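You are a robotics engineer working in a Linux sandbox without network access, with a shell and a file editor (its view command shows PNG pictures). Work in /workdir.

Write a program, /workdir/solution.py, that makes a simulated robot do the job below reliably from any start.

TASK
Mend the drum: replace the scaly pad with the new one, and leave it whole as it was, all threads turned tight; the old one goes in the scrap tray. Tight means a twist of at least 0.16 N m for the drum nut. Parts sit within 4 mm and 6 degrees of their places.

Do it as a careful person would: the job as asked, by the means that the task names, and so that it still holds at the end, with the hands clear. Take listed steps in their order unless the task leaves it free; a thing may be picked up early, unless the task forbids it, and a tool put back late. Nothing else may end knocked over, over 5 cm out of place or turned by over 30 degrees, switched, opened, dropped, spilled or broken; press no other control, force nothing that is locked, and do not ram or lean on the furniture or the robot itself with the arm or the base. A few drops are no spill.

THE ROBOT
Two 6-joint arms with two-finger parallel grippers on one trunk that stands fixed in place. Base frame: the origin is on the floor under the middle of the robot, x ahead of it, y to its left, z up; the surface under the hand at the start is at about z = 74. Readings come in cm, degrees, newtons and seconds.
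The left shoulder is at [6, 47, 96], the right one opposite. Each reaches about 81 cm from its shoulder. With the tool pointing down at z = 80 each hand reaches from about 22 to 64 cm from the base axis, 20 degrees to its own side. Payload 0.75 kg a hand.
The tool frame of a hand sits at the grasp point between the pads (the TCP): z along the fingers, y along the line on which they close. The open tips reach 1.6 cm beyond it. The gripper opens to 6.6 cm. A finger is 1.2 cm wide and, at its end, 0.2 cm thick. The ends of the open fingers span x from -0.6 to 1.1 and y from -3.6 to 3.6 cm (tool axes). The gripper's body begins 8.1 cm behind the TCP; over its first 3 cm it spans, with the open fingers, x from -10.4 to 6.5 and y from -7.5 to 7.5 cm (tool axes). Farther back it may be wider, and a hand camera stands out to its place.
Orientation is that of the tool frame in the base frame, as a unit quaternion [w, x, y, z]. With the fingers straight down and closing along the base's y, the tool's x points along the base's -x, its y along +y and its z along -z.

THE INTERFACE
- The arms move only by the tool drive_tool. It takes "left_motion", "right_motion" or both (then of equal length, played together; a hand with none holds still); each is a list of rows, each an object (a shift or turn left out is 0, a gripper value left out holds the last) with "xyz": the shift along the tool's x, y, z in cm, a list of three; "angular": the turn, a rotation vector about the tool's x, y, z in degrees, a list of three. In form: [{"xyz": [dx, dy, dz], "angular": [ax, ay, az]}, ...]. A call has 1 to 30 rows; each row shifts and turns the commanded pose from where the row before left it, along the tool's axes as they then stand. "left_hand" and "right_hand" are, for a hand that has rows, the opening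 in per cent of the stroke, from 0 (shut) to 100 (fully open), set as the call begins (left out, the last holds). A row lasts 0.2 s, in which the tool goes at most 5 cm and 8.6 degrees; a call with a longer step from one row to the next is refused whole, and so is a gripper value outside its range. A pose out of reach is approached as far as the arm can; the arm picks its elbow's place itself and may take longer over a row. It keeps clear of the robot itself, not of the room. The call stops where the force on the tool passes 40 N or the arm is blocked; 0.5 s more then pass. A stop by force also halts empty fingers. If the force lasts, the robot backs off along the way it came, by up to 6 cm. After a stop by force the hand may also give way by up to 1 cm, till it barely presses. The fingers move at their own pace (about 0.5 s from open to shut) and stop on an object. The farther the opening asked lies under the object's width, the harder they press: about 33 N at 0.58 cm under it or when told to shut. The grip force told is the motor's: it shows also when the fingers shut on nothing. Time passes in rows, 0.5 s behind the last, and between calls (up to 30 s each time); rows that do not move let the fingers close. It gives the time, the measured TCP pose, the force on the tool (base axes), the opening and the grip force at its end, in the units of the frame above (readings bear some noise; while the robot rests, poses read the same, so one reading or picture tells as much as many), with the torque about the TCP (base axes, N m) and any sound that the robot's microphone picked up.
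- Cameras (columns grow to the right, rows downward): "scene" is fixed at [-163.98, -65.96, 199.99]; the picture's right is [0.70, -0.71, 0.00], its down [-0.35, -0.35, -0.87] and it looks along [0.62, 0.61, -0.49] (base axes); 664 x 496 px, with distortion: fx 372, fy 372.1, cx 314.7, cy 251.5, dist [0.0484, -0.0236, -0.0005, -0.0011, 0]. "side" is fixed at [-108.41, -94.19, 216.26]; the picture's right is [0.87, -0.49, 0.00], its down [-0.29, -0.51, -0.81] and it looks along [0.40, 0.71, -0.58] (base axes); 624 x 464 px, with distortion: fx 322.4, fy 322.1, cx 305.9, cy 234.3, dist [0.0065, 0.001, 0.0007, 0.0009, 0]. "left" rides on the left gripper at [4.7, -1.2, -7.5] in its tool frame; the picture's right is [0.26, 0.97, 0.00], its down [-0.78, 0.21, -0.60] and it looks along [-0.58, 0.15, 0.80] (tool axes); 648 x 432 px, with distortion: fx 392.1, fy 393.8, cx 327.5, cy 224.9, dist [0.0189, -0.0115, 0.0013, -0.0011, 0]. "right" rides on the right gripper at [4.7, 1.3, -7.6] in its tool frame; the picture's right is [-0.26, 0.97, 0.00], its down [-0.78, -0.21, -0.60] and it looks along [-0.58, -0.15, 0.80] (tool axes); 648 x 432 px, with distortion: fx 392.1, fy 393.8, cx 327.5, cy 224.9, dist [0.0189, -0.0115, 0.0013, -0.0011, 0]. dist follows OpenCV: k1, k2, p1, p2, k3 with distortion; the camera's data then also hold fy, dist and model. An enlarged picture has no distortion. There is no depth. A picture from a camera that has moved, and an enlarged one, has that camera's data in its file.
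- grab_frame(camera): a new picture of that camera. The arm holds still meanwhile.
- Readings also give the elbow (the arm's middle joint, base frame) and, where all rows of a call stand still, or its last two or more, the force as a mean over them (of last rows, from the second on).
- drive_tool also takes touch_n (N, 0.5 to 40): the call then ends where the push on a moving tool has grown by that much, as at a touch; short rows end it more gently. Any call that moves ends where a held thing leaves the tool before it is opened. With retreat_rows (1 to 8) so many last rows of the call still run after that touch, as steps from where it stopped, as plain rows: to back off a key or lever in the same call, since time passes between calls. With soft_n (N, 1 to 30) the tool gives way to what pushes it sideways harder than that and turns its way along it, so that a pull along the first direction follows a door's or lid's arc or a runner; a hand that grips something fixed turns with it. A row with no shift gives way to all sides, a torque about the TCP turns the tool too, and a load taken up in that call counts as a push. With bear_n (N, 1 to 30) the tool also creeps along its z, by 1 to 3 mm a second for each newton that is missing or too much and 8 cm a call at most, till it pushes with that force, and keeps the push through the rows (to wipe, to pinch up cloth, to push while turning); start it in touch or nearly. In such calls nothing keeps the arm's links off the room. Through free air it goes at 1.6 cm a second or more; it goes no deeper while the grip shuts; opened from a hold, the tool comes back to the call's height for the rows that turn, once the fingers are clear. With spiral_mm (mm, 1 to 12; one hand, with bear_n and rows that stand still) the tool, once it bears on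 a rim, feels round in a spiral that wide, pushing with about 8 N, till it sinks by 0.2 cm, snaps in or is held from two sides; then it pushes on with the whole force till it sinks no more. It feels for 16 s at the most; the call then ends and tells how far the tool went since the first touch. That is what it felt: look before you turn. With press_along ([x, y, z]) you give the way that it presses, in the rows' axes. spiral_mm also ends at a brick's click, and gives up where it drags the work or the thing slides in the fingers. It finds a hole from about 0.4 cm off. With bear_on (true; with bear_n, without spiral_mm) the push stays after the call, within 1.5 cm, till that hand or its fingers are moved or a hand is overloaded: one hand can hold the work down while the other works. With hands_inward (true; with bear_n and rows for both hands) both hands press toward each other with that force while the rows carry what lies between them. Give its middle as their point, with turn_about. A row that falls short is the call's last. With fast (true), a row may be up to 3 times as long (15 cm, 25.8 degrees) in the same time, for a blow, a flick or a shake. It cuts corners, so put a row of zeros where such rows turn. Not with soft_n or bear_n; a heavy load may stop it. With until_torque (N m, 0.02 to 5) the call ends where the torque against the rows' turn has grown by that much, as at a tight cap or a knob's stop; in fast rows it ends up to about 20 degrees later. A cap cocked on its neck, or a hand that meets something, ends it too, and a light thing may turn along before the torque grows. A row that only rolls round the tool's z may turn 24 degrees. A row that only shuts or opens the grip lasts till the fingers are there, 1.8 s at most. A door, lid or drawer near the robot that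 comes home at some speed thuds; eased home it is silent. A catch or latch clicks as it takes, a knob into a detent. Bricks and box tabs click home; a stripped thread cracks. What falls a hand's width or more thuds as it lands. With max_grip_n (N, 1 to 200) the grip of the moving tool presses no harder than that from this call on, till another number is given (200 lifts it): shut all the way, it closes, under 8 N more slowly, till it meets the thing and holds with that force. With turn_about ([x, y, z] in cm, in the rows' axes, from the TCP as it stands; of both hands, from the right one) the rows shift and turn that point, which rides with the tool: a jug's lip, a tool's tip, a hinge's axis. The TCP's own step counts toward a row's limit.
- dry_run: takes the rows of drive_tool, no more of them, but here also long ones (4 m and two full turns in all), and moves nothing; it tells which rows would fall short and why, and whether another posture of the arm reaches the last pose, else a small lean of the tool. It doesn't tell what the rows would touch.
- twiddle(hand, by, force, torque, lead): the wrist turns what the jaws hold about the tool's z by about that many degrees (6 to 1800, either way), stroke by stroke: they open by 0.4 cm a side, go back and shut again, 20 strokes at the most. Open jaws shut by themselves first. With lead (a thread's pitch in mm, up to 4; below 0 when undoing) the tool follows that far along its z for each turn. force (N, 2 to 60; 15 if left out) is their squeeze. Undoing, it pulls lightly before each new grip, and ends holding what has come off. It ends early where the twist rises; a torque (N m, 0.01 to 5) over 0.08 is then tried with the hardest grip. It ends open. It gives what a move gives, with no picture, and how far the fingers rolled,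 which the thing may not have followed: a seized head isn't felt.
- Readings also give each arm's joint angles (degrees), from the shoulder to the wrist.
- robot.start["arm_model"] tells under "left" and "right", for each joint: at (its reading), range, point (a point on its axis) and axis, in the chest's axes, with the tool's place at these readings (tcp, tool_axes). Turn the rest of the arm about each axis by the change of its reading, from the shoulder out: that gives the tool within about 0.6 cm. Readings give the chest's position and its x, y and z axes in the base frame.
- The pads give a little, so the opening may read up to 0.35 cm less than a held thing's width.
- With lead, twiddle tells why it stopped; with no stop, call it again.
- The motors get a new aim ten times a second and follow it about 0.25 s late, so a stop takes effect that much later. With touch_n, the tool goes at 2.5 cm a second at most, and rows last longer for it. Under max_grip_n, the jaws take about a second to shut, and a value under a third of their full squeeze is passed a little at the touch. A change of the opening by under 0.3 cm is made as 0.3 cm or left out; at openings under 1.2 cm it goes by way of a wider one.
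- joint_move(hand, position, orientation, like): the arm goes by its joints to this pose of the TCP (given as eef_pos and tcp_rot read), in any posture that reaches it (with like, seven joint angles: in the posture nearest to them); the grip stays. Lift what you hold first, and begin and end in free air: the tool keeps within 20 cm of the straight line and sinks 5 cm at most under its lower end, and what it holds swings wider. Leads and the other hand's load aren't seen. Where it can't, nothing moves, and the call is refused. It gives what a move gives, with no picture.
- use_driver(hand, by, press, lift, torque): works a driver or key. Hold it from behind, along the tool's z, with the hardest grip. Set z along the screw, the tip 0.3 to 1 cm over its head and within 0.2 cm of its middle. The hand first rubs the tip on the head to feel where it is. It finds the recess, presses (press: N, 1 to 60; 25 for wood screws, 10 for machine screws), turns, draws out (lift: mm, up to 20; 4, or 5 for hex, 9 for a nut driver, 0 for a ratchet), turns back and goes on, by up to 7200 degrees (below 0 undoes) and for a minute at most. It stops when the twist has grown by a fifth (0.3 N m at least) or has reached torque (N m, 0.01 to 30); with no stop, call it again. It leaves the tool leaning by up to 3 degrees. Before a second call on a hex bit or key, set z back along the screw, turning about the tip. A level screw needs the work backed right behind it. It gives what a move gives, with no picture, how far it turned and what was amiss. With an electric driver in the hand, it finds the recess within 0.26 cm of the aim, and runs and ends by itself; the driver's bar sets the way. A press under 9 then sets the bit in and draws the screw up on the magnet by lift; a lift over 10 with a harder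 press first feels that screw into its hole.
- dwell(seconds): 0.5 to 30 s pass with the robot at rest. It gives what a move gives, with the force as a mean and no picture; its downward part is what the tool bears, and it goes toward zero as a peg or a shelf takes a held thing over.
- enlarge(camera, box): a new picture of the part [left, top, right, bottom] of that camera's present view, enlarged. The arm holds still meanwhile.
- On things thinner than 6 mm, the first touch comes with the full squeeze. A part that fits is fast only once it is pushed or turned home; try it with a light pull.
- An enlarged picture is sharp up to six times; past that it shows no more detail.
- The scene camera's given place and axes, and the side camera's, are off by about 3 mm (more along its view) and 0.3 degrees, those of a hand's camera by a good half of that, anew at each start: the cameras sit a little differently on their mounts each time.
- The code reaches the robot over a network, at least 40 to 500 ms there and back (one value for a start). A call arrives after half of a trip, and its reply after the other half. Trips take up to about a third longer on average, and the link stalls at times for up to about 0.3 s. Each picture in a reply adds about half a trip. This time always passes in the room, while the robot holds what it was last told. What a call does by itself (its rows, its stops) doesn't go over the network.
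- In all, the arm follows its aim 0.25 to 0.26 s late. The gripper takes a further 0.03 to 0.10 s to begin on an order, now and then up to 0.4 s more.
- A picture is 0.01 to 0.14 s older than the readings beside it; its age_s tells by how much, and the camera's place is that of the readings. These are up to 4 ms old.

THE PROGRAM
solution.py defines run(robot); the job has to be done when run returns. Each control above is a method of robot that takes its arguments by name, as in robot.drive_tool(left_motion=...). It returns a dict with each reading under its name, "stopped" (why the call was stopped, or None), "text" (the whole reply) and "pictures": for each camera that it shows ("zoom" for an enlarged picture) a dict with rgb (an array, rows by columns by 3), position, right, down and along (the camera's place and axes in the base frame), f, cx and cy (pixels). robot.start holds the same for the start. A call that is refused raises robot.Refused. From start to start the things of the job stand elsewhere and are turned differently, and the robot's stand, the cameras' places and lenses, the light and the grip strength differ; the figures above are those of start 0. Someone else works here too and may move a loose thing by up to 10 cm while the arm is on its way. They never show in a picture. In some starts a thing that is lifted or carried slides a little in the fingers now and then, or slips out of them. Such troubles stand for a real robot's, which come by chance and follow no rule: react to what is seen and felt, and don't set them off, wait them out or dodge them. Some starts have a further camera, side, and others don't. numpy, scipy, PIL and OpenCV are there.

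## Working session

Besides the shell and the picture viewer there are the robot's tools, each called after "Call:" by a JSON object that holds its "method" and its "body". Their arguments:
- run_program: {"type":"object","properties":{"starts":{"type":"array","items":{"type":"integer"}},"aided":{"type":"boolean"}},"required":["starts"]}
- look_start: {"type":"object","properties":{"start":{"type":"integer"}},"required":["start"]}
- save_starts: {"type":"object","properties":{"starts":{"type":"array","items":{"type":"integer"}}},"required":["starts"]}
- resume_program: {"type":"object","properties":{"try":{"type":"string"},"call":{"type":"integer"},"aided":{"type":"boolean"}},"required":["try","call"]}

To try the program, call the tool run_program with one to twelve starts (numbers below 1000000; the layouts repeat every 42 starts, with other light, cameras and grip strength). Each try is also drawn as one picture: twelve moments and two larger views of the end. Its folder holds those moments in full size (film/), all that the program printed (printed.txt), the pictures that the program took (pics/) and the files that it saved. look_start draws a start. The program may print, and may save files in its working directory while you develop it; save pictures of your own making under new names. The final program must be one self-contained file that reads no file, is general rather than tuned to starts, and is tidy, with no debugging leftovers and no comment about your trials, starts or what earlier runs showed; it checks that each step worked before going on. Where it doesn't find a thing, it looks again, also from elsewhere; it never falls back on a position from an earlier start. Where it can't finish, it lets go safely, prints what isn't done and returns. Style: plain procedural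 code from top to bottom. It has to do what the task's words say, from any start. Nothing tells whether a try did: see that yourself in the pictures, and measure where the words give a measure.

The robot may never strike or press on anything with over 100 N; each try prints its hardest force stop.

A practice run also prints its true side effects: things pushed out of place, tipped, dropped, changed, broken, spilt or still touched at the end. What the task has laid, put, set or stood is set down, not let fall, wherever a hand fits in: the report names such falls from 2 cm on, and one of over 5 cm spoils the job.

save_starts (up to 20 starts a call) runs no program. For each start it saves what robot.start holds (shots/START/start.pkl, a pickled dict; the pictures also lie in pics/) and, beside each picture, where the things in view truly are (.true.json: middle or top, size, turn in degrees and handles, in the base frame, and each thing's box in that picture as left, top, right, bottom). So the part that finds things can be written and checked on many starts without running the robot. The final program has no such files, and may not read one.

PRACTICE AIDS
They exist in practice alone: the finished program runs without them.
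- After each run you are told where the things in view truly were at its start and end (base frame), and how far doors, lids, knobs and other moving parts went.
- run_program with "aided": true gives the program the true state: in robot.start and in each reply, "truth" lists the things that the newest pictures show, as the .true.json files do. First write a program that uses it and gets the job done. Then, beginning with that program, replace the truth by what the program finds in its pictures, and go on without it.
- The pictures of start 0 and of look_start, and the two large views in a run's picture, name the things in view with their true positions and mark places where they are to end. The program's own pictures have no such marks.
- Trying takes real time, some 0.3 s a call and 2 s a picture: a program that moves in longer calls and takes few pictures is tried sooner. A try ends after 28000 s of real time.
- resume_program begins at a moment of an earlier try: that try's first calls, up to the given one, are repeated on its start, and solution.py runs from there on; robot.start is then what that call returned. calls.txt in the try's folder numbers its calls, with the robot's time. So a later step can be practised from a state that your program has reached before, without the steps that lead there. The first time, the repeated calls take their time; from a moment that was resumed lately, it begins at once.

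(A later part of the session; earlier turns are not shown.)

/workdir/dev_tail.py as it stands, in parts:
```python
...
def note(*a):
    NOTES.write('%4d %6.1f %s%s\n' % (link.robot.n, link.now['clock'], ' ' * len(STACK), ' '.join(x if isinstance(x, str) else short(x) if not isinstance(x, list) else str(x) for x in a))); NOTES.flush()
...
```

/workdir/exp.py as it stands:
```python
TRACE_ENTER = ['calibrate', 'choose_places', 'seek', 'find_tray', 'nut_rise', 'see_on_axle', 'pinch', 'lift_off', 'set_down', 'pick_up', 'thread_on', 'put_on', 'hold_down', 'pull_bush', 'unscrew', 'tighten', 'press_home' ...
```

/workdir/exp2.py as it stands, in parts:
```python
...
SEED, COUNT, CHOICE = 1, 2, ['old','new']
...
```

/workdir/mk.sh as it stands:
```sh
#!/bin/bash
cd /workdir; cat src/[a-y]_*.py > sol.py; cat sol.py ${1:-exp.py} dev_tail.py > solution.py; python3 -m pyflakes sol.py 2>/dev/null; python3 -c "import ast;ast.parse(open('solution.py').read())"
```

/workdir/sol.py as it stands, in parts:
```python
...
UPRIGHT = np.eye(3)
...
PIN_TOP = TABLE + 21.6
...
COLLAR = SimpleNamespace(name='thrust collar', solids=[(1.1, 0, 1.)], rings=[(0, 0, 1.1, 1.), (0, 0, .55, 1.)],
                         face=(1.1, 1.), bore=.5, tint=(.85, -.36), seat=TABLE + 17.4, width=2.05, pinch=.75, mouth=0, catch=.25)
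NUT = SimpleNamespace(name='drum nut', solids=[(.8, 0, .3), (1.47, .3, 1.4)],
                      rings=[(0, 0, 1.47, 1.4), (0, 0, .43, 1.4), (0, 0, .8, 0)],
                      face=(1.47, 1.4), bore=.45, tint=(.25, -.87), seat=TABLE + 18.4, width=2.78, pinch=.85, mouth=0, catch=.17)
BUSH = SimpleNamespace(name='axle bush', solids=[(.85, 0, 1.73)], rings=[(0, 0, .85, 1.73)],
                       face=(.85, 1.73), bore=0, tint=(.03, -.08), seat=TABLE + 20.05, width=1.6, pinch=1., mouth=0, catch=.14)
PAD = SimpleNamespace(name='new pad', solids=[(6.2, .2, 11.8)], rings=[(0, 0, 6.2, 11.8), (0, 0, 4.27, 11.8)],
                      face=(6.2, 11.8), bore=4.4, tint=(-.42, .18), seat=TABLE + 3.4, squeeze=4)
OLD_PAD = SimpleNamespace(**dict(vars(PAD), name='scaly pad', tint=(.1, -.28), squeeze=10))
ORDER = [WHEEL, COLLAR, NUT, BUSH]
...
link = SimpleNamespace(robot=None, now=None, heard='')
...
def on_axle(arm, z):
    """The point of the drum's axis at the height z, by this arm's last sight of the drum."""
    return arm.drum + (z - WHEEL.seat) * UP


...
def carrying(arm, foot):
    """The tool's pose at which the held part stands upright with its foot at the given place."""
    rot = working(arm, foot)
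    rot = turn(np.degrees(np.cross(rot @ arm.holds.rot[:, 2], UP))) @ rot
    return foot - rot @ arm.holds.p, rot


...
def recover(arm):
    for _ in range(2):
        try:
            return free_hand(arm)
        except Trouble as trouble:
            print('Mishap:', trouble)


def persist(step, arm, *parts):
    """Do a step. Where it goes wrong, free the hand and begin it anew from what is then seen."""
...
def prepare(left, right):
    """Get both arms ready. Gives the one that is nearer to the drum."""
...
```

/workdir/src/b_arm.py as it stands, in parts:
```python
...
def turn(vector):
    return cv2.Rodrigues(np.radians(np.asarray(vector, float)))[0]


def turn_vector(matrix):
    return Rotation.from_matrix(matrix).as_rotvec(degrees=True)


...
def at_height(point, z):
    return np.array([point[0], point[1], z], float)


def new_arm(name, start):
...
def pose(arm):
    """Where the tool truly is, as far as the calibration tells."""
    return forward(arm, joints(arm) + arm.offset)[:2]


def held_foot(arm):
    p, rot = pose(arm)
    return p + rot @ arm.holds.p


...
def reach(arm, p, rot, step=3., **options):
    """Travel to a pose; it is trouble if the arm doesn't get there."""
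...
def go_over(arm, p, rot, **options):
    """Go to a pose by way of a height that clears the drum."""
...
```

```bash
cd /workdir && cat > inj3.py <<'EOF'
import io, contextlib
def experiment(robot):
    left, right = new_arm('left', robot.start), new_arm('right', robot.start)
    left.mate, right.mate = right, left
    for part in ORDER + [PAD, OLD_PAD]:
        part.fallen, part.missed, part.home, part.axes = False, False, None, UPRIGHT
    arm = prepare(left, right)
    rng = np.random.default_rng(int(robot.start['pictures']['scene']['rgb'].sum()) + SEED)
    parts = [BUSH, NUT, COLLAR]
    for part in parts: persist(park, arm, part)
    for trial in range(DROPS):
        if not parts: break
        part = parts[rng.choice(len(parts))]
        try: persist(pick_up, arm, part)
        except Trouble as e: print('LOST before', part.name, e); parts.remove(part); continue
        try:
            go_over(arm, *carrying(arm, on_axle(arm, PIN_TOP + 3.5)))
            p, rot = carrying(arm, at_height(part.home, PIN_TOP + 3.5)); p0, rot0 = pose(arm)
            share = rng.uniform(.02, 1) ** 1.4
            reach(arm, p0 + share * (p - p0), turn(share * turn_vector(rot @ rot0.T)) @ rot0)
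        except Trouble as e:
            print('real slip', e)
        if arm.holds:
            d = pose(arm)[1].T @ (p - p0) / np.linalg.norm(p - p0) * 2.5
            robot.drive_tool(**{arm.name + '_motion': [{'xyz': d.tolist()}] * 2, arm.name + '_hand': 60.})
            link.now = robot.drive_tool(**{arm.name + '_motion': [{}] * 20, arm.name + '_hand': 0.})
            part.place, part.fallen, arm.holds = held_foot(arm), True, None
        n = robot.n; note('INJECT', part.name); at = part.place[:2].copy()
        t = dict(robot.truth[part.name]); buf = io.StringIO()
        try:
            with contextlib.redirect_stdout(buf):
                recover(arm); persist(park, arm, part)
            res = 'ok'
        except Trouble as e:
            res = 'FAIL %s -> %s' % (e, robot.truth[part.name]['centre']); parts.remove(part)
        m = sorted(set(buf.getvalue().replace('Mishap: the ', '').replace(part.name, '').splitlines()))
        print(n, part.name.split()[1], 'at', np.round(at), 'lands', t['centre'], 't%d' % t['tilt'], res, robot.n - n, m or '')
EOF
(head -1 exp.py; echo "SEED, DROPS = 0, 8"; cat inj3.py) > exp3.py; cat exp.py | wc -l; ./mk.sh exp3.py
```

```text
1
```

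Call:
{"method": "run_program", "body": {"starts": [1,2,3,4,5,6,7,8], "aided": true}}

```text
start 1: the program ran to its end; ended at 2004 s after 1674 calls; force stops 8, the hardest at 50 N; side effects: dr nut was dropped, not set down; picture: runs/056_start1/film.png
truly, at the start (base frame, cm): new pad middle [35.4, 11.8, 81.2], turned -90.0 degrees; end wheel middle [36.5, -6.0, 90.0], turned -90.0 degrees; thrust collar middle [36.5, -6.0, 91.9], turned -90.0 degrees; drum nut middle [36.5, -6.0, 93.1], turned -90.0 degrees; axle bush middle [36.5, -6.0, 95.0], turned -90.0 degrees; scaly pad middle [36.5, -6.0, 83.4], turned -90.0 degrees; scrap top [36.0, -32.5, 75.6], turned -90.0 degrees; drum cage middle [36.5, -6.0, 85.5], turned -90.0 degrees; drum kit board middle [32.0, -6.0, 75.5], turned -90.0 degrees; scrap tray middle [36.0, -32.5, 76.9], turned -90.0 degrees
truly, at the end (base frame, cm): new pad middle [35.4, 11.8, 81.2], turned -90.0 degrees; end wheel middle [36.5, -6.0, 90.0], turned -89.0 degrees; drum nut middle [36.8, -50.8, 74.7], turned 15.0 degrees; axle bush middle [31.4, -56.1, 74.9], turned 82.0 degrees; scaly pad middle [36.6, -6.0, 83.4], turned -88.0 degrees; scrap tray middle [48.8, -44.3, 76.9], turned -81.0 degrees; drum leaflet middle [69.4, -36.0, 87.3], turned -77.0 degrees; drum cage middle [36.5, -6.0, 85.5], turned -87.0 degrees
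236 nut at [ 36. -43.] lands [35.6, -38.2, 76.3] t0 ok 50 
301 nut at [ 36. -30.] lands [42.4, -29.6, 76.3] t0 ok 49 
364 nut at [ 35. -41.] lands [35.4, -36.3, 76.3] t0 ok 49 
430 collar at [ 38. -28.] lands [37.5, -22.8, 75.7] t0 FAIL the fingers did not close on the thrust collar as they should -> [43.2, -17.0, 75.7] 592 ['fingers did not close on the  as they should', 'right arm was stopped on its way to [ 38. -23.  78.]']
1044 bush at [ 35. -42.] lands [39.4, -39.2, 76.5] t91 ok 273 ['fingers did not close on the  as they should']
1333 bush at [ 33. -45.] lands [33.7, -39.6, 76.1] t0 ok 52 
1407 bush at [ 33. -46.] lands [28.4, -56.9, 74.9] t90 ok 147 
1584 nut at [ 38. -34.] lands [37.4, -29.0, 75.9] t0 ok 90 ['right arm was stopped on its way to [ 38. -51.  77.]']
calls 1674 clock 2003.5 cpu 122

start 2: the program ran to its end; ended at 2838 s after 1961 calls; force stops 2, the hardest at 40 N; side effects: dr nut was dropped, not set down; picture: runs/056_start2/film.png
truly, at the start (base frame, cm): new pad middle [31.6, 13.1, 81.2], turned -7.0 degrees; end wheel middle [36.5, -6.0, 90.0], turned -90.0 degrees; thrust collar middle [36.5, -6.0, 91.9], turned -90.0 degrees; drum nut middle [36.5, -6.0, 93.1], turned -90.0 degrees; axle bush middle [36.5, -6.0, 95.0], turned -90.0 degrees; scaly pad middle [36.5, -6.0, 83.4], turned -90.0 degrees; scrap top [36.0, -32.5, 75.6], turned -90.0 degrees; drum cage middle [36.5, -6.0, 85.5], turned -90.0 degrees; scrap tray middle [36.0, -32.5, 76.9], turned -90.0 degrees; drum kit board middle [32.0, -6.0, 75.5], turned -90.0 degrees; drum leaflet middle [66.0, -36.0, 87.3], turned -99.0 degrees
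truly, at the end (base frame, cm): new pad middle [31.6, 13.1, 81.2], turned -7.0 degrees; end wheel middle [36.5, -6.0, 90.0], turned -88.0 degrees; thrust collar middle [48.0, -52.1, 74.5], turned 14.0 degrees; drum nut middle [49.6, -59.5, 74.7], turned 6.0 degrees; scaly pad middle [36.5, -6.0, 83.4], turned -87.0 degrees; drum leaflet middle [68.0, -33.5, 87.3], turned -95.0 degrees; scrap tray middle [26.9, -34.2, 76.9], turned -89.0 degrees
Mishap: the axle bush slipped out of the fingers
265 collar at [ 35. -26.] lands [35.0, -21.1, 75.7] t0 ok 221 ['fingers did not close on the  as they should']
500 nut at [ 40. -19.] lands [38.1, -14.4, 75.9] t0 ok 98 
615 bush at [ 46. -40.] lands [44.0, -35.1, 76.1] t0 ok 97 
726 collar at [ 38. -17.] lands [37.0, -12.5, 90.3] t0 ok 92 
832 nut at [ 42. -22.] lands [39.1, -17.7, 75.9] t0 ok 94 
942 bush at [ 40. -38.] lands [39.2, -32.4, 76.1] t0 ok 95 
1052 bush at [ 38. -19.] lands [44.7, -12.8, 76.1] t0 FAIL the axle bush was not found -> [44.7, -12.8, 76.1] 842 [' was not found']
1915 nut at [ 47. -42.] lands [45.2, -37.7, 75.9] t0 ok 46 
calls 1961 clock 2837.9 cpu 132

start 3: the program ran to its end; ended at 2739 s after 1794 calls; force stops 5, the hardest at 52 N; side effects: none; picture: runs/056_start3/film.png
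truly, at the start (base frame, cm): new pad middle [41.5, 21.0, 81.2], turned -139.0 degrees; end wheel middle [41.5, 4.0, 90.0], turned -90.0 degrees; thrust collar middle [41.5, 4.0, 91.9], turned -90.0 degrees; drum nut middle [41.5, 4.0, 93.1], turned -90.0 degrees; axle bush middle [41.5, 4.0, 95.0], turned -90.0 degrees; scaly pad middle [41.5, 4.0, 83.4], turned -90.0 degrees; scrap top [41.0, -22.5, 75.6], turned -90.0 degrees; drum cage middle [41.5, 4.0, 85.5], turned -90.0 degrees; drum kit board middle [37.0, 4.0, 75.5], turned -90.0 degrees; scrap tray middle [41.0, -22.5, 76.9], turned -90.0 degrees
truly, at the end (base frame, cm): new pad middle [41.5, 21.0, 81.2], turned -139.0 degrees; end wheel middle [41.4, 3.9, 90.0], turned -87.0 degrees; drum nut middle [40.0, 16.5, 87.9], turned 45.0 degrees; scaly pad middle [41.5, 4.0, 83.4], turned -88.0 degrees; scrap top [41.0, -22.5, 75.6], turned -90.0 degrees; drum cage middle [41.5, 4.0, 85.5], turned -88.0 degrees; drum kit board middle [37.0, 4.0, 75.5], turned -90.0 degrees; scrap tray middle [41.0, -22.5, 76.9], turned -90.0 degrees
252 collar at [39. 49.] lands [39.0, 43.6, 74.5] t0 FAIL the fingers did not close on the thrust collar as they should -> [39.0, 43.6, 74.5] 79 ['fingers did not close on the  as they should']
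350 bush at [36. 44.] lands [52.5, 58.2, 74.9] t90 ok 207 
574 nut at [40. 22.] lands [40.0, 16.5, 87.9] t0 FAIL the drum nut was not found -> [40.0, 16.5, 87.9] 221 [' was not found']
816 bush at [41. 10.] lands [41.6, 6.4, 90.5] t62 ok 145 
976 bush at [39. 27.] lands [39.3, 21.2, 76.1] t0 FAIL the axle bush was not found -> [39.3, 21.2, 76.1] 818 [' was not found']
calls 1794 clock 2738.9 cpu 123

start 4: the program ran to its end; ended at 1610 s after 1510 calls; force stops 0; side effects: none; picture: runs/056_start4/film.png
truly, at the start (base frame, cm): new pad middle [39.0, 31.8, 81.2], turned 137.0 degrees; end wheel middle [36.5, 4.0, 90.0], turned -90.0 degrees; thrust collar middle [36.5, 4.0, 91.9], turned -90.0 degrees; drum nut middle [36.5, 4.0, 93.1], turned -90.0 degrees; axle bush middle [36.5, 4.0, 95.0], turned -90.0 degrees; scaly pad middle [36.5, 4.0, 83.4], turned -90.0 degrees; scrap top [36.0, -22.5, 75.6], turned -90.0 degrees; drum cage middle [36.5, 4.0, 85.5], turned -90.0 degrees; drum kit board middle [32.0, 4.0, 75.5], turned -90.0 degrees; scrap tray middle [36.0, -22.5, 76.9], turned -90.0 degrees
truly, at the end (base frame, cm): new pad middle [39.0, 31.8, 81.2], turned 137.0 degrees; end wheel middle [36.4, 4.0, 90.0], turned -87.0 degrees; drum nut middle [37.1, 20.1, 75.9], turned 34.0 degrees; axle bush middle [20.1, 2.3, 76.1], turned 8.0 degrees; scaly pad middle [36.5, 4.0, 83.4], turned -87.0 degrees; scrap top [36.0, -22.5, 75.6], turned -90.0 degrees; drum cage middle [36.5, 4.0, 85.5], turned -87.0 degrees; drum kit board middle [32.0, 4.0, 75.5], turned -90.0 degrees; scrap tray middle [36.0, -22.5, 76.9], turned -90.0 degrees; drum leaflet middle [69.5, -21.0, 87.3], turned -105.0 degrees
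real slip the thrust collar slipped out of the fingers
236 collar at [31. 63.] lands [30.3, 63.2, 74.5] t0 ok 44 
294 collar at [39.  9.] lands [46.8, 8.7, 75.7] t180 FAIL the thrust collar was not found -> [46.8, 8.7, 75.7] 243 [' was not found']
552 nut at [37. 25.] lands [37.1, 20.1, 75.9] t0 FAIL the drum nut lies where it cannot be gripped -> [37.1, 20.1, 75.9] 116 [' lies where it cannot be gripped']
684 bush at [35. 45.] lands [34.7, 40.1, 76.1] t0 ok 89 
788 bush at [37. 10.] lands [36.8, 7.9, 90.6] t89 ok 101 
903 bush at [36. 23.] lands [20.1, 2.3, 76.1] t90 FAIL the axle bush was not found -> [20.1, 2.3, 76.1] 607 [' was not found']
calls 1510 clock 1610.1 cpu 84

start 5: the program ran to its end; ended at 3183 s after 2264 calls; force stops 1, the hardest at 52 N; side effects: dr nut was dropped, not set down; picture: runs/056_start5/film.png
truly, at the start (base frame, cm): new pad middle [37.8, 19.9, 81.2], turned -21.0 degrees; end wheel middle [36.5, -1.0, 90.0], turned -90.0 degrees; scaly pad middle [36.5, -1.0, 83.4], turned -90.0 degrees; scrap top [36.0, -27.5, 75.6], turned -90.0 degrees; drum cage middle [36.5, -1.0, 85.5], turned -90.0 degrees; drum kit board middle [32.0, -1.0, 75.5], turned -90.0 degrees; scrap tray middle [36.0, -27.5, 76.9], turned -90.0 degrees
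truly, at the end (base frame, cm): new pad middle [37.8, 19.9, 81.2], turned -21.0 degrees; end wheel middle [36.5, -0.9, 90.0], turned -88.0 degrees; drum nut middle [37.4, -60.3, 74.7], turned -109.0 degrees; axle bush middle [29.8, -60.8, 74.9], turned 143.0 degrees; scaly pad middle [36.4, -1.0, 83.4], turned -88.0 degrees; scrap top [50.0, -44.8, 75.1], turned -91.0 degrees; scrap tray middle [50.0, -44.9, 76.5], turned -91.0 degrees
Mishap: the drum nut slipped out of the fingers
274 collar at [ 38. -25.] lands [37.1, -20.0, 76.1] t0 FAIL the fingers did not close on the thrust collar as they should -> [33.4, -16.3, 76.1] 809 ['fingers did not close on the  as they should']
1099 bush at [37. -8.] lands [37.0, -7.1, 90.7] t180 ok 544 [' could not be picked up']
1665 nut at [ 37. -37.] lands [36.3, -32.3, 75.9] t0 ok 51 
1733 nut at [ 37. -45.] lands [38.9, -59.5, 74.7] t180 ok 155 
1906 bush at [ 35. -25.] lands [32.3, -10.5, 76.1] t90 ok 164 
2085 nut at [ 37. -31.] lands [36.4, -26.4, 75.9] t0 ok 52 
2151 nut at [ 39. -65.] lands [37.7, -59.7, 74.7] t0 ok 48 
2213 nut at [ 37. -23.] lands [36.6, -18.5, 75.9] t0 ok 51 
calls 2264 clock 3183.1 cpu 162

start 6: the program ran to its end; ended at 3186 s after 2848 calls; force stops 2, the hardest at 45 N; side effects: none; picture: runs/056_start6/film.png
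truly, at the start (base frame, cm): new pad middle [44.2, 25.9, 81.2], turned 71.0 degrees; end wheel middle [36.5, -1.0, 90.0], turned -90.0 degrees; thrust collar middle [36.5, -1.0, 91.9], turned -90.0 degrees; drum nut middle [36.5, -1.0, 93.1], turned -90.0 degrees; axle bush middle [36.5, -1.0, 95.0], turned -90.0 degrees; scaly pad middle [36.5, -1.0, 83.4], turned -90.0 degrees; scrap top [36.0, -27.5, 75.6], turned -90.0 degrees; drum cage middle [36.5, -1.0, 85.5], turned -90.0 degrees; scrap tray middle [36.0, -27.5, 76.9], turned -90.0 degrees; drum kit board middle [32.0, -1.0, 75.5], turned -90.0 degrees
truly, at the end (base frame, cm): new pad middle [44.2, 25.9, 81.2], turned 71.0 degrees; end wheel middle [36.5, -1.0, 90.0], turned -88.0 degrees; drum nut middle [36.0, -58.9, 74.7], turned -46.0 degrees; axle bush middle [33.9, -50.5, 74.9], turned -106.0 degrees; scaly pad middle [36.5, -1.0, 83.4], turned -88.0 degrees; scrap top [33.3, -28.9, 75.6], turned -85.0 degrees; scrap tray middle [33.3, -28.9, 76.9], turned -85.0 degrees; drum leaflet middle [66.3, -29.7, 87.3], turned -80.0 degrees
250 bush at [ 37. -20.] lands [36.3, -14.4, 76.1] t0 ok 108 
372 bush at [ 35. -13.] lands [34.6, -11.4, 76.1] t0 ok 105 
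497 collar at [ 46. -27.] lands [28.7, -23.2, 76.6] t90 FAIL the fingers did not close on the thrust collar as they should -> [25.2, -23.2, 76.6] 1218 [' was not found', 'fingers did not close on the  as they should']
1731 bush at [ 34. -33.] lands [34.6, -27.9, 76.5] t0 ok 49 
1797 bush at [ 45. -24.] lands [43.0, -19.0, 76.1] t0 ok 86 
1903 bush at [ 43. -18.] lands [40.9, -13.6, 76.1] t0 ok 816 [' lies where it cannot be gripped', ' was not found']
2739 nut at [ 37. -28.] lands [36.9, -23.1, 76.3] t0 ok 50 
2803 nut at [ 37. -51.] lands [36.5, -46.5, 74.7] t0 ok 45 
calls 2848 clock 3185.9 cpu 246

start 7: the program ran to its end; ended at 2086 s after 1683 calls; force stops 0; side effects: none; picture: runs/056_start7/film.png
truly, at the start (base frame, cm): new pad middle [35.6, 22.2, 81.2], turned 77.0 degrees; end wheel middle [41.5, 4.0, 90.0], turned -90.0 degrees; thrust collar middle [41.5, 4.0, 91.9], turned -90.0 degrees; drum nut middle [41.5, 4.0, 93.1], turned -90.0 degrees; axle bush middle [41.5, 4.0, 95.0], turned -90.0 degrees; scaly pad middle [41.5, 4.0, 83.4], turned -90.0 degrees; scrap top [41.0, -22.5, 75.6], turned -90.0 degrees; drum cage middle [41.5, 4.0, 85.5], turned -90.0 degrees; drum kit board middle [37.0, 4.0, 75.5], turned -90.0 degrees; scrap tray middle [41.0, -22.5, 76.9], turned -90.0 degrees
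truly, at the end (base frame, cm): new pad middle [35.6, 22.1, 81.2], turned 77.0 degrees; end wheel middle [41.5, 4.0, 90.0], turned -87.0 degrees; thrust collar middle [40.1, 27.1, 76.2], turned 131.0 degrees; scaly pad middle [41.6, 4.0, 83.4], turned -87.0 degrees; scrap top [41.0, -22.6, 75.6], turned -90.0 degrees; scrap tray middle [41.0, -22.6, 76.9], turned -90.0 degrees; drum cage middle [41.5, 3.9, 85.5], turned -88.0 degrees; drum kit board middle [37.1, 3.9, 75.5], turned -90.0 degrees
Mishap: the drum nut slipped out of the fingers
Mishap: the drum nut slipped out of the fingers
303 bush at [37. 43.] lands [45.4, 36.4, 76.1] t0 ok 45 
362 nut at [40. 15.] lands [40.5, 10.0, 90.5] t0 ok 100 
484 collar at [42. 30.] lands [40.1, 27.1, 76.2] t90 FAIL the thrust collar was not found -> [40.1, 27.1, 76.2] 170 [' was not found']
670 nut at [36. 36.] lands [36.6, 31.0, 75.9] t0 FAIL the drum nut lies where it cannot be gripped -> [24.3, 65.8, 74.7] 184 [' lies where it cannot be gripped']
870 bush at [41. 13.] lands [38.7, 4.0, 90.7] t180 ok 149 
1032 bush at [41. 13.] lands [42.0, 18.7, 76.0] t89 FAIL the axle bush was not found -> [42.0, 18.7, 76.0] 651 [' was not found']
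calls 1683 clock 2085.5 cpu 115

start 8: the program ran to its end; ended at 2908 s after 2097 calls; force stops 0; side effects: dr collar on the floor; dr nut was dropped, not set down; picture: runs/056_start8/film.png
truly, at the start (base frame, cm): new pad middle [47.4, 37.5, 81.2], turned -123.0 degrees; end wheel middle [41.5, 4.0, 90.0], turned -90.0 degrees; scaly pad middle [41.5, 4.0, 83.4], turned -90.0 degrees; scrap top [41.0, -22.5, 75.6], turned -90.0 degrees; drum cage middle [41.5, 4.0, 85.5], turned -90.0 degrees; scrap tray middle [41.0, -22.5, 76.9], turned -90.0 degrees; drum kit board middle [37.0, 4.0, 75.5], turned -90.0 degrees
truly, at the end (base frame, cm): new pad middle [47.4, 37.5, 81.2], turned -123.0 degrees; end wheel middle [41.5, 4.1, 90.0], turned -91.0 degrees; drum nut middle [32.6, 60.0, 74.7], turned 17.0 degrees; scaly pad middle [41.5, 4.1, 83.4], turned -90.0 degrees; scrap top [41.0, -22.5, 75.6], turned -90.0 degrees; scrap tray middle [41.0, -22.5, 76.9], turned -90.0 degrees; drum leaflet middle [70.1, -24.2, 87.3], turned -91.0 degrees
258 nut at [36. 60.] lands [32.8, 59.6, 74.7] t180 ok 161 
436 collar at [38. 46.] lands [38.3, 40.9, 75.7] t0 ok 99 
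550 bush at [32. 54.] lands [32.9, 45.6, 74.9] t180 FAIL the axle bush was not found -> [32.9, 45.6, 74.9] 970 [' was not found']
1539 collar at [41. 10.] lands [8.3, 30.8, 0.5] t0 FAIL the thrust collar was not found -> [8.3, 30.8, 0.5] 141 [' was not found']
1695 nut at [39. 21.] lands [39.7, 16.3, 75.9] t0 ok 98 
1813 nut at [40. 14.] lands [40.9, 10.4, 90.5] t0 ok 98 
1931 nut at [34. 54.] lands [34.4, 49.4, 74.7] t0 ok 50 
2001 nut at [40. 21.] lands [40.4, 16.6, 75.9] t0 ok 96 
calls 2097 clock 2907.5 cpu 154
```

```bash
cd /workdir && ./mk.sh && wc -l src/*.py sol.py && cat src/a_head.py src/b_arm.py
```

```text
    91 src/a_head.py
   278 src/b_arm.py
   321 src/c_eye.py
    74 src/d_calib.py
    82 src/e_survey.py
   222 src/f_parts.py
   155 src/g_fallen.py
   163 src/h_fasten.py
   254 src/i_pads.py
   135 src/j_job.py
  1775 sol.py
  3550 total
"""Mend the drum: take off bush, nut, collar and wheel, change the pad, and build it up again.

Lengths are in cm, angles in degrees. The arms read their joints some degrees wrong, so each
arm is first calibrated on the drum's wheel, and every part is measured by a hand camera right
before it is gripped or put in place.
"""
from types import SimpleNamespace

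import cv2
import numpy as np
from scipy.ndimage import gaussian_filter1d
from scipy.optimize import least_squares
from scipy.spatial.transform import Rotation

UP = np.array([0., 0., 1.])
UPRIGHT = np.eye(3)
TABLE = 74.0
BOARD = TABLE + 1.2
CAGE_TOP = TABLE + 13.2
PIN_TOP = TABLE + 21.6
CARRY = TABLE + 28
PAD_CARRY = PIN_TOP + 4.5
STAND = (19.5, TABLE + 15.5)
STROKE = 6.6
PITCH = 10
PINCH = np.array([.25, 0, 1.2])
TOUCH = 2.2
THREAD = .125
NUT_RUN = .8
TIGHT = .17

# Parts as stacks of cylinders (radius, from, to), measured from their foot. "rings" are further
# edges (x, y, radius, height), "face" is the round face to search for (radius, height), "tint"
# is ln(red/green), ln(blue/green), and "seat" is the foot's height on the drum.
HOLES = [(2.6 * np.cos(a), 2.6 * np.sin(a), .79, 1.2) for a in np.radians(np.arange(0, 360, 60))]
WHEEL = SimpleNamespace(name='end wheel', solids=[(6.8, .8, 1.2), (1.2, 1.2, 2.8)], rings=HOLES + [(0, 0, 1.2, 2.8)],
                        face=(6.8, 1.2), bore=3.5, tint=(-.14, .08), seat=TABLE + 14.6, width=2.25, pinch=2.1, mouth=.8, catch=.3)
COLLAR = SimpleNamespace(name='thrust collar', solids=[(1.1, 0, 1.)], rings=[(0, 0, 1.1, 1.), (0, 0, .55, 1.)],
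                         face=(1.1, 1.), bore=.5, tint=(.85, -.36), seat=TABLE + 17.4, width=2.05, pinch=.75, mouth=0, catch=.25)
NUT = SimpleNamespace(name='drum nut', solids=[(.8, 0, .3), (1.47, .3, 1.4)],
                      rings=[(0, 0, 1.47, 1.4), (0, 0, .43, 1.4), (0, 0, .8, 0)],
                      face=(1.47, 1.4), bore=.45, tint=(.25, -.87), seat=TABLE + 18.4, width=2.78, pinch=.85, mouth=0, catch=.17)
BUSH = SimpleNamespace(name='axle bush', solids=[(.85, 0, 1.73)], rings=[(0, 0, .85, 1.73)],
                       face=(.85, 1.73), bore=0, tint=(.03, -.08), seat=TABLE + 20.05, width=1.6, pinch=1., mouth=0, catch=.14)
PAD = SimpleNamespace(name='new pad', solids=[(6.2, .2, 11.8)], rings=[(0, 0, 6.2, 11.8), (0, 0, 4.27, 11.8)],
                      face=(6.2, 11.8), bore=4.4, tint=(-.42, .18), seat=TABLE + 3.4, squeeze=4)
OLD_PAD = SimpleNamespace(**dict(vars(PAD), name='scaly pad', tint=(.1, -.28), squeeze=10))
ORDER = [WHEEL, COLLAR, NUT, BUSH]
TRAY_TINT = (.97, -.13)
TABLE_TINT = (-.07, -.02)

# How far a part may be from where it is expected: three shifts and three turns, as fit() takes them.
UNKNOWN = (3, 3, 2, 5, 5, 10)
ON_TABLE = (1, 1, .3, 1, 1, 10)
ON_DRUM = (1, 1, .5, 2, 2, 10)
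IN_HAND = (.3, .08, .2, .15, .15, 10)
ON_AXLE = (.05, .08, .3, .3, .3, 10)
COCKED = (4, 4, 4, 20, 20, 10)

# The order in which places round about an aim are tried.
ROUND_ABOUT = np.array([(x, y, 0) for x, y in (
    (0, 0), (1, 0), (-1, 0), (0, 1), (0, -1), (0, 0), (2, 0), (-2, 0), (1.4, 1.2), (-1.4, -1.2),
    (1.4, -1.2), (-1.4, 1.2), (0, 2), (0, -2), (3, 0), (-3, 0))])

# Shares of a fitted outline that must lie on edges.
FAIR, GOOD = .55, .8

# The camera's place and the edges of the open fingers (outer edge, tip, inner edge) on the right hand.
MOUNT = np.array([4.7, 1.25, -7.55])
FINGERS = np.array([[[1.081, -4.433, 0], [.885, -3.267, 1.551], [-.138, -3.267, 1.551], [-1.381, -3.741, -1]],
                    [[1.137, 4.249, 0], [.919, 3.289, 1.552], [-.127, 3.278, 1.551], [-1.478, 3.692, -1]]])

# Points on the outside of a hand, in its tool frame: fingers, rail, camera, motor and wrist.
HAND = np.array([(x, side * y, z) for side in (-1, 1) for x, y, z in (
    (.4, 2.5, 1), (.4, 3.5, -3), (2, 7.5, -8), (-2, 7.5, -8), (6.5, 3, -7), (-6, 4, -9.5), (-10.4, 4, -9.5),
    (-10.4, 0, -9.5), (4, 3, -14), (0, 4, -14))])

# How far each joint trails its command, held back by friction.
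SLACK = np.array([.3, .7, .5, .15, .05, .3])
JOINTS = [0, 1, 3, 4, 5, 6]

link = SimpleNamespace(robot=None, now=None, heard='')


class Trouble(Exception):
    """A step did not work."""


class OutOfReach(Trouble):
    """The arm fell short of a pose without meeting anything."""


# ---------------------------------------------------------------- kinematics

def turn(vector):
    return cv2.Rodrigues(np.radians(np.asarray(vector, float)))[0]


def turn_vector(matrix):
    return Rotation.from_matrix(matrix).as_rotvec(degrees=True)


def heading(angle):
    return np.array([np.cos(np.radians(angle)), np.sin(np.radians(angle)), 0])


def at_height(point, z):
    return np.array([point[0], point[1], z], float)


def new_arm(name, start):
    model = start['arm_model'][name]
    chest = np.array(start['chest position'], float)
    axes = np.array(model['axis'], float)[JOINTS]
    points = np.array(model['point'], float)[JOINTS] + chest
    arm = SimpleNamespace(
        name=name, side=1 if name == 'left' else -1, at=np.array(model['at'], float)[JOINTS],
        limits=np.array(model['range'], float)[JOINTS], axes=axes / np.linalg.norm(axes, axis=1)[:, None],
        points=points, shoulder=points[1], tcp=np.array(model['tcp']) + chest,
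        frame=Rotation.from_matrix(np.array(model['tool_axes']).T).as_matrix(),
        offset=np.zeros(6), lag=np.zeros(6), sightings=[], drum=None, drum_axes=UPRIGHT, holds=None)
    return arm


def forward(arm, q):
    """Tool position, tool axes and Jacobian (per degree) at the joint angles q."""
    rot, shift, axes, points = np.eye(3), np.zeros(3), [], []
    for axis, point, angle in zip(arm.axes, arm.points, q - arm.at):
        axes.append(rot @ axis)
        points.append(rot @ point + shift)
        step = turn(axis * angle)
        shift = shift + rot @ (point - step @ point)
        rot = rot @ step
    p = rot @ arm.tcp + shift
    return p, rot @ arm.frame, np.vstack([np.radians(np.cross(axes, p - np.array(points)).T), np.array(axes).T])


def read_pose(arm):
    w, x, y, z = link.now[arm.name + '_tcp_rot']
    return np.array(link.now[arm.name + '_eef_pos'], float), Rotation.from_quat([x, y, z, w]).as_matrix()


def joints(arm):
    """The joint readings, refined by the more finely given tool position."""
    q = np.array(link.now[arm.name + '_joint angles'], float)[JOINTS]
    p, rot = read_pose(arm)
    p0, rot0, jacobian = forward(arm, q)
    weight = np.array([100, 100, 100, 24, 24, 24.])
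    miss = np.r_[p - p0, turn_vector(rot @ rot0.T)]
    return q + np.linalg.lstsq(np.vstack([jacobian * weight[:, None], 28 * np.eye(6)]),
                               np.r_[miss * weight, np.zeros(6)], rcond=None)[0]


def pose(arm):
    """Where the tool truly is, as far as the calibration tells."""
    return forward(arm, joints(arm) + arm.offset)[:2]


def held_foot(arm):
    p, rot = pose(arm)
    return p + rot @ arm.holds.p


def inverse(arm, p, rot, q):
    """Joint readings, near q, at which the tool truly has the given pose."""
    for _ in range(60):
        p0, rot0, jacobian = forward(arm, q + arm.offset)
        miss = np.r_[p - p0, turn_vector(rot @ rot0.T)]
        if np.abs(miss).max() < 1e-3:
            break
        step = np.linalg.solve(jacobian.T @ jacobian + 1e-5 * np.eye(6), jacobian.T @ miss)
        q = np.clip(q + step * min(1, 15 / np.abs(step).max()), arm.limits[:, 0] + 3, arm.limits[:, 1] - 3)
    return q


def bearing(arm, point):
    return np.degrees(np.arctan2(point[1] - arm.shoulder[1], point[0] - arm.shoulder[0]))


def pointing(yaw, pitch):
    """Tool axes for fingers that point down, raised by pitch toward the direction yaw."""
    return turn([0, 0, yaw]) @ turn([0, -pitch, 0]) @ np.diag([-1., 1., -1.])


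def stretch(arm, p, rot):
    """Distance from the shoulder to the wrist."""
    return np.linalg.norm(p - 20 * rot[:, 2] - arm.shoulder)


# ---------------------------------------------------------------- motion

def drive(arm, rows, opening=None, **options):
    """Play the rows. False if the arm was stopped or fell short."""
    if opening is not None:
        options[arm.name + '_hand'] = float(np.clip(100 * opening / STROKE, 0, 100))
    for first in range(0, len(rows), 30):
        try:
            link.now = link.robot.drive_tool(**{arm.name + '_motion': rows[first:first + 30]}, **options)
        except link.robot.Refused as refusal:
            raise Trouble('a move was refused: %s' % refusal)
        text, stopped = link.now['text'], link.now['stopped']
        link.heard += ''.join(line for line in text.splitlines() if line.startswith('heard'))
        if stopped:
            arm.lag = np.zeros(6)
        if arm.holds and link.now[arm.name + '_opening'] < arm.holds.least:
            part = arm.holds.part
            part.place, part.axes, part.fallen, arm.holds = held_foot(arm), UPRIGHT, True, None
            raise Trouble('the %s slipped out of the fingers' % part.name)
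        if arm.holds and 'left the tool' in (stopped or ''):
            raise Trouble('the %s came loose in the fingers' % arm.holds.part.name)
        if stopped or 'out of reach' in text:
            return False
    return True


def rows_between(arm, q0, q1, step):
    """Rows that lead on a straight line from the pose at q0 to the pose at q1."""
    (p0, rot, _), (p1, rot1, _) = forward(arm, q0), forward(arm, q1)
    twist = turn_vector(rot.T @ rot1)
    count = int(max(1, np.ceil(np.linalg.norm(p1 - p0) / step), np.ceil(np.linalg.norm(twist) / min(8.4, 5 * step))))
    rows = []
    for _ in range(count):
        rows.append({'xyz': (rot.T @ (p1 - p0) / count).tolist(), 'angular': (twist / count).tolist()})
        rot = rot @ turn(twist / count)
    return rows


def path(arm, q, p, rot, step):
    """Joint readings along the straight way from the pose at q to the given pose."""
    p0, rot0, _ = forward(arm, q + arm.offset)
    twist = turn_vector(rot @ rot0.T)
    count = int(max(1, np.ceil(np.linalg.norm(p - p0) / step), np.ceil(np.linalg.norm(twist) / 7)))
    way = [q]
    for share in np.arange(1, count + 1) / count:
        way.append(inverse(arm, p0 + share * (p - p0), turn(share * twist) @ rot0, way[-1]))
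    return way[1:]


def can_go(arm, poses):
    """Whether the arm gets through these poses within its joints' ranges and with its wrist bent."""
    if not all(24 < stretch(arm, p, rot) < 57.5 for p, rot in poses):
        return False
    q = joints(arm)
    for p, rot in poses:
        way = np.array(path(arm, q, p, rot, 3.))
        if (way < arm.limits[:, 0] + 6).any() or (way > arm.limits[:, 1] - 6).any() or way[:, 4].min() < 8:
            return False
        q = way[-1]
    return True


def travel(arm, p, rot, step=3., **options):
    """One straight move, with the joints' lag allowed for; it ends within some millimetres."""
    q, rows = joints(arm), []
    for after in path(arm, q, p, rot, step):
        lag = np.clip(arm.lag + 6 * (after - q), -SLACK, SLACK)
        rows += rows_between(arm, q + arm.lag, after + lag, 1.6 * step)
        q, arm.lag = after, lag
    return drive(arm, rows, **options)


def nudge(arm, change, first=np.zeros(6), **options):
    """Change the joints' commands a little, the part "first" ahead of the rest, and keep track of their lag."""
    q = joints(arm)
    rows = rows_between(arm, q, q + first, 1.6) if np.abs(first).max() > .25 else []
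    rows += rows_between(arm, q + first * bool(rows), q + change, .6)
    done = drive(arm, rows + [{}], **options)
    moved = joints(arm) - q
    if done:
        arm.lag = np.where(np.abs(moved) > .15, SLACK * np.sign(moved), np.clip(arm.lag + change - moved, -SLACK, SLACK))
    return done, moved


def settle(arm, p, rot, across=.05, along=.12, tries=14, **options):
    """Bring the tool to a nearby pose, moving as few joints as will do. False if it didn't get there."""
    weight = np.array([50, 50, 20, 1.7, 1.7, 1.7])
    for attempt in range(tries + 1):
        p0, rot0, jacobian = forward(arm, joints(arm) + arm.offset)
        miss = np.r_[p - p0, turn_vector(rot @ rot0.T)]
        if np.hypot(*miss[:2]) < across and abs(miss[2]) < along and np.linalg.norm(miss[3:]) < 1.3:
            return True
        if attempt == tries:
            break
        best = np.inf
        for choice in np.ndindex(2, 2, 2, 2):
            used = np.flatnonzero(choice[:3] + (1, 1) + choice[3:])
            system = np.vstack([jacobian[:, used] * weight[:, None], .3 * np.eye(len(used))])
            wish = np.r_[miss * weight, np.zeros(len(used))]
            x = np.linalg.lstsq(system, wish, rcond=None)[0]
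            cost = ((system @ x - wish) ** 2).sum() + .7 * len(used)
            if cost < best:
                best, need = cost, np.zeros(6)
                need[used] = x
        take_up = np.where(need != 0, .9 * SLACK * np.sign(need) - arm.lag, -.3 * arm.lag)
        done, moved = nudge(arm, .9 * need + take_up, take_up, **options)
        if not done:
            break
        stuck = (np.abs(need) > .1) & (np.abs(moved) < .1)
        arm.lag -= stuck * np.sign(need) * SLACK * .25
    return False


def grip(arm, opening, force=200):
    drive(arm, [{}] * 3, opening, max_grip_n=force)
    return link.now[arm.name + '_opening']


def load(arm):
    """The torque (N m) with which the shoulder's lifting joint is pushed up."""
    column = forward(arm, joints(arm))[2][:, 1]
    wrench = np.r_[np.degrees(link.now[arm.name + '_ft_force']) / 100, link.now[arm.name + '_wrist_torque']]
    return column @ wrench * np.sign(column[2])


def heave(arm, angle):
    """Raise (or lower) the arm by its lifting joint alone, which keeps the tool from straying sideways."""
    change = np.zeros(6)
    change[1] = angle * np.sign(forward(arm, joints(arm))[2][2, 1])
    return nudge(arm, change)[0]


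def dive(arm, depth, limit=TOUCH):
    """Sink in small steps. True if the tool got that deep, False if it met something before."""
    bottom = pose(arm)[0][2] - depth
    for _ in range(30):
        if not heave(arm, -.3) or load(arm) > limit:
            break
        if pose(arm)[0][2] < bottom:
            return True
    return False


def ease(arm, rise=0.):
    """Take the pressure off whatever the tool bears on, and rise by so much."""
    top = pose(arm)[0][2] + rise
    for _ in range(20):
        if load(arm) < .3 * TOUCH and (not rise or pose(arm)[0][2] > top):
            break
        heave(arm, .5)


def reach(arm, p, rot, step=3., **options):
    """Travel to a pose; it is trouble if the arm doesn't get there."""
    for _ in range(2):
        travel(arm, p, rot, step, **options)
        there, axes = pose(arm)
        if np.linalg.norm(there - p) < 1.6 and np.linalg.norm(turn_vector(axes @ rot.T)) < 7:
            return
        if link.now['stopped']:
            raise Trouble('the %s arm was stopped on its way to %s' % (arm.name, np.round(p)))
    raise OutOfReach('the %s arm could not get to %s' % (arm.name, np.round(p)))


def go_over(arm, p, rot, **options):
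    """Go to a pose by way of a height that clears the drum."""
    here, axes = pose(arm)
    far = np.linalg.norm((p - here)[:2]) > 12
    height = max(CARRY if far else min(here[2], p[2]), p[2] if p[2] < CARRY else CARRY)
    if here[2] < height - 1.5:
        reach(arm, at_height(here, height), axes)
    if p[2] < height - 1.5:
        reach(arm, at_height(p, height), rot)
    reach(arm, p, rot, **options)


def rest(arm):
    yaw = -20 * arm.side
    go_over(arm, at_height(arm.shoulder + 32 * heading(yaw), TABLE + 36), pointing(yaw, 0), opening=STROKE)
```

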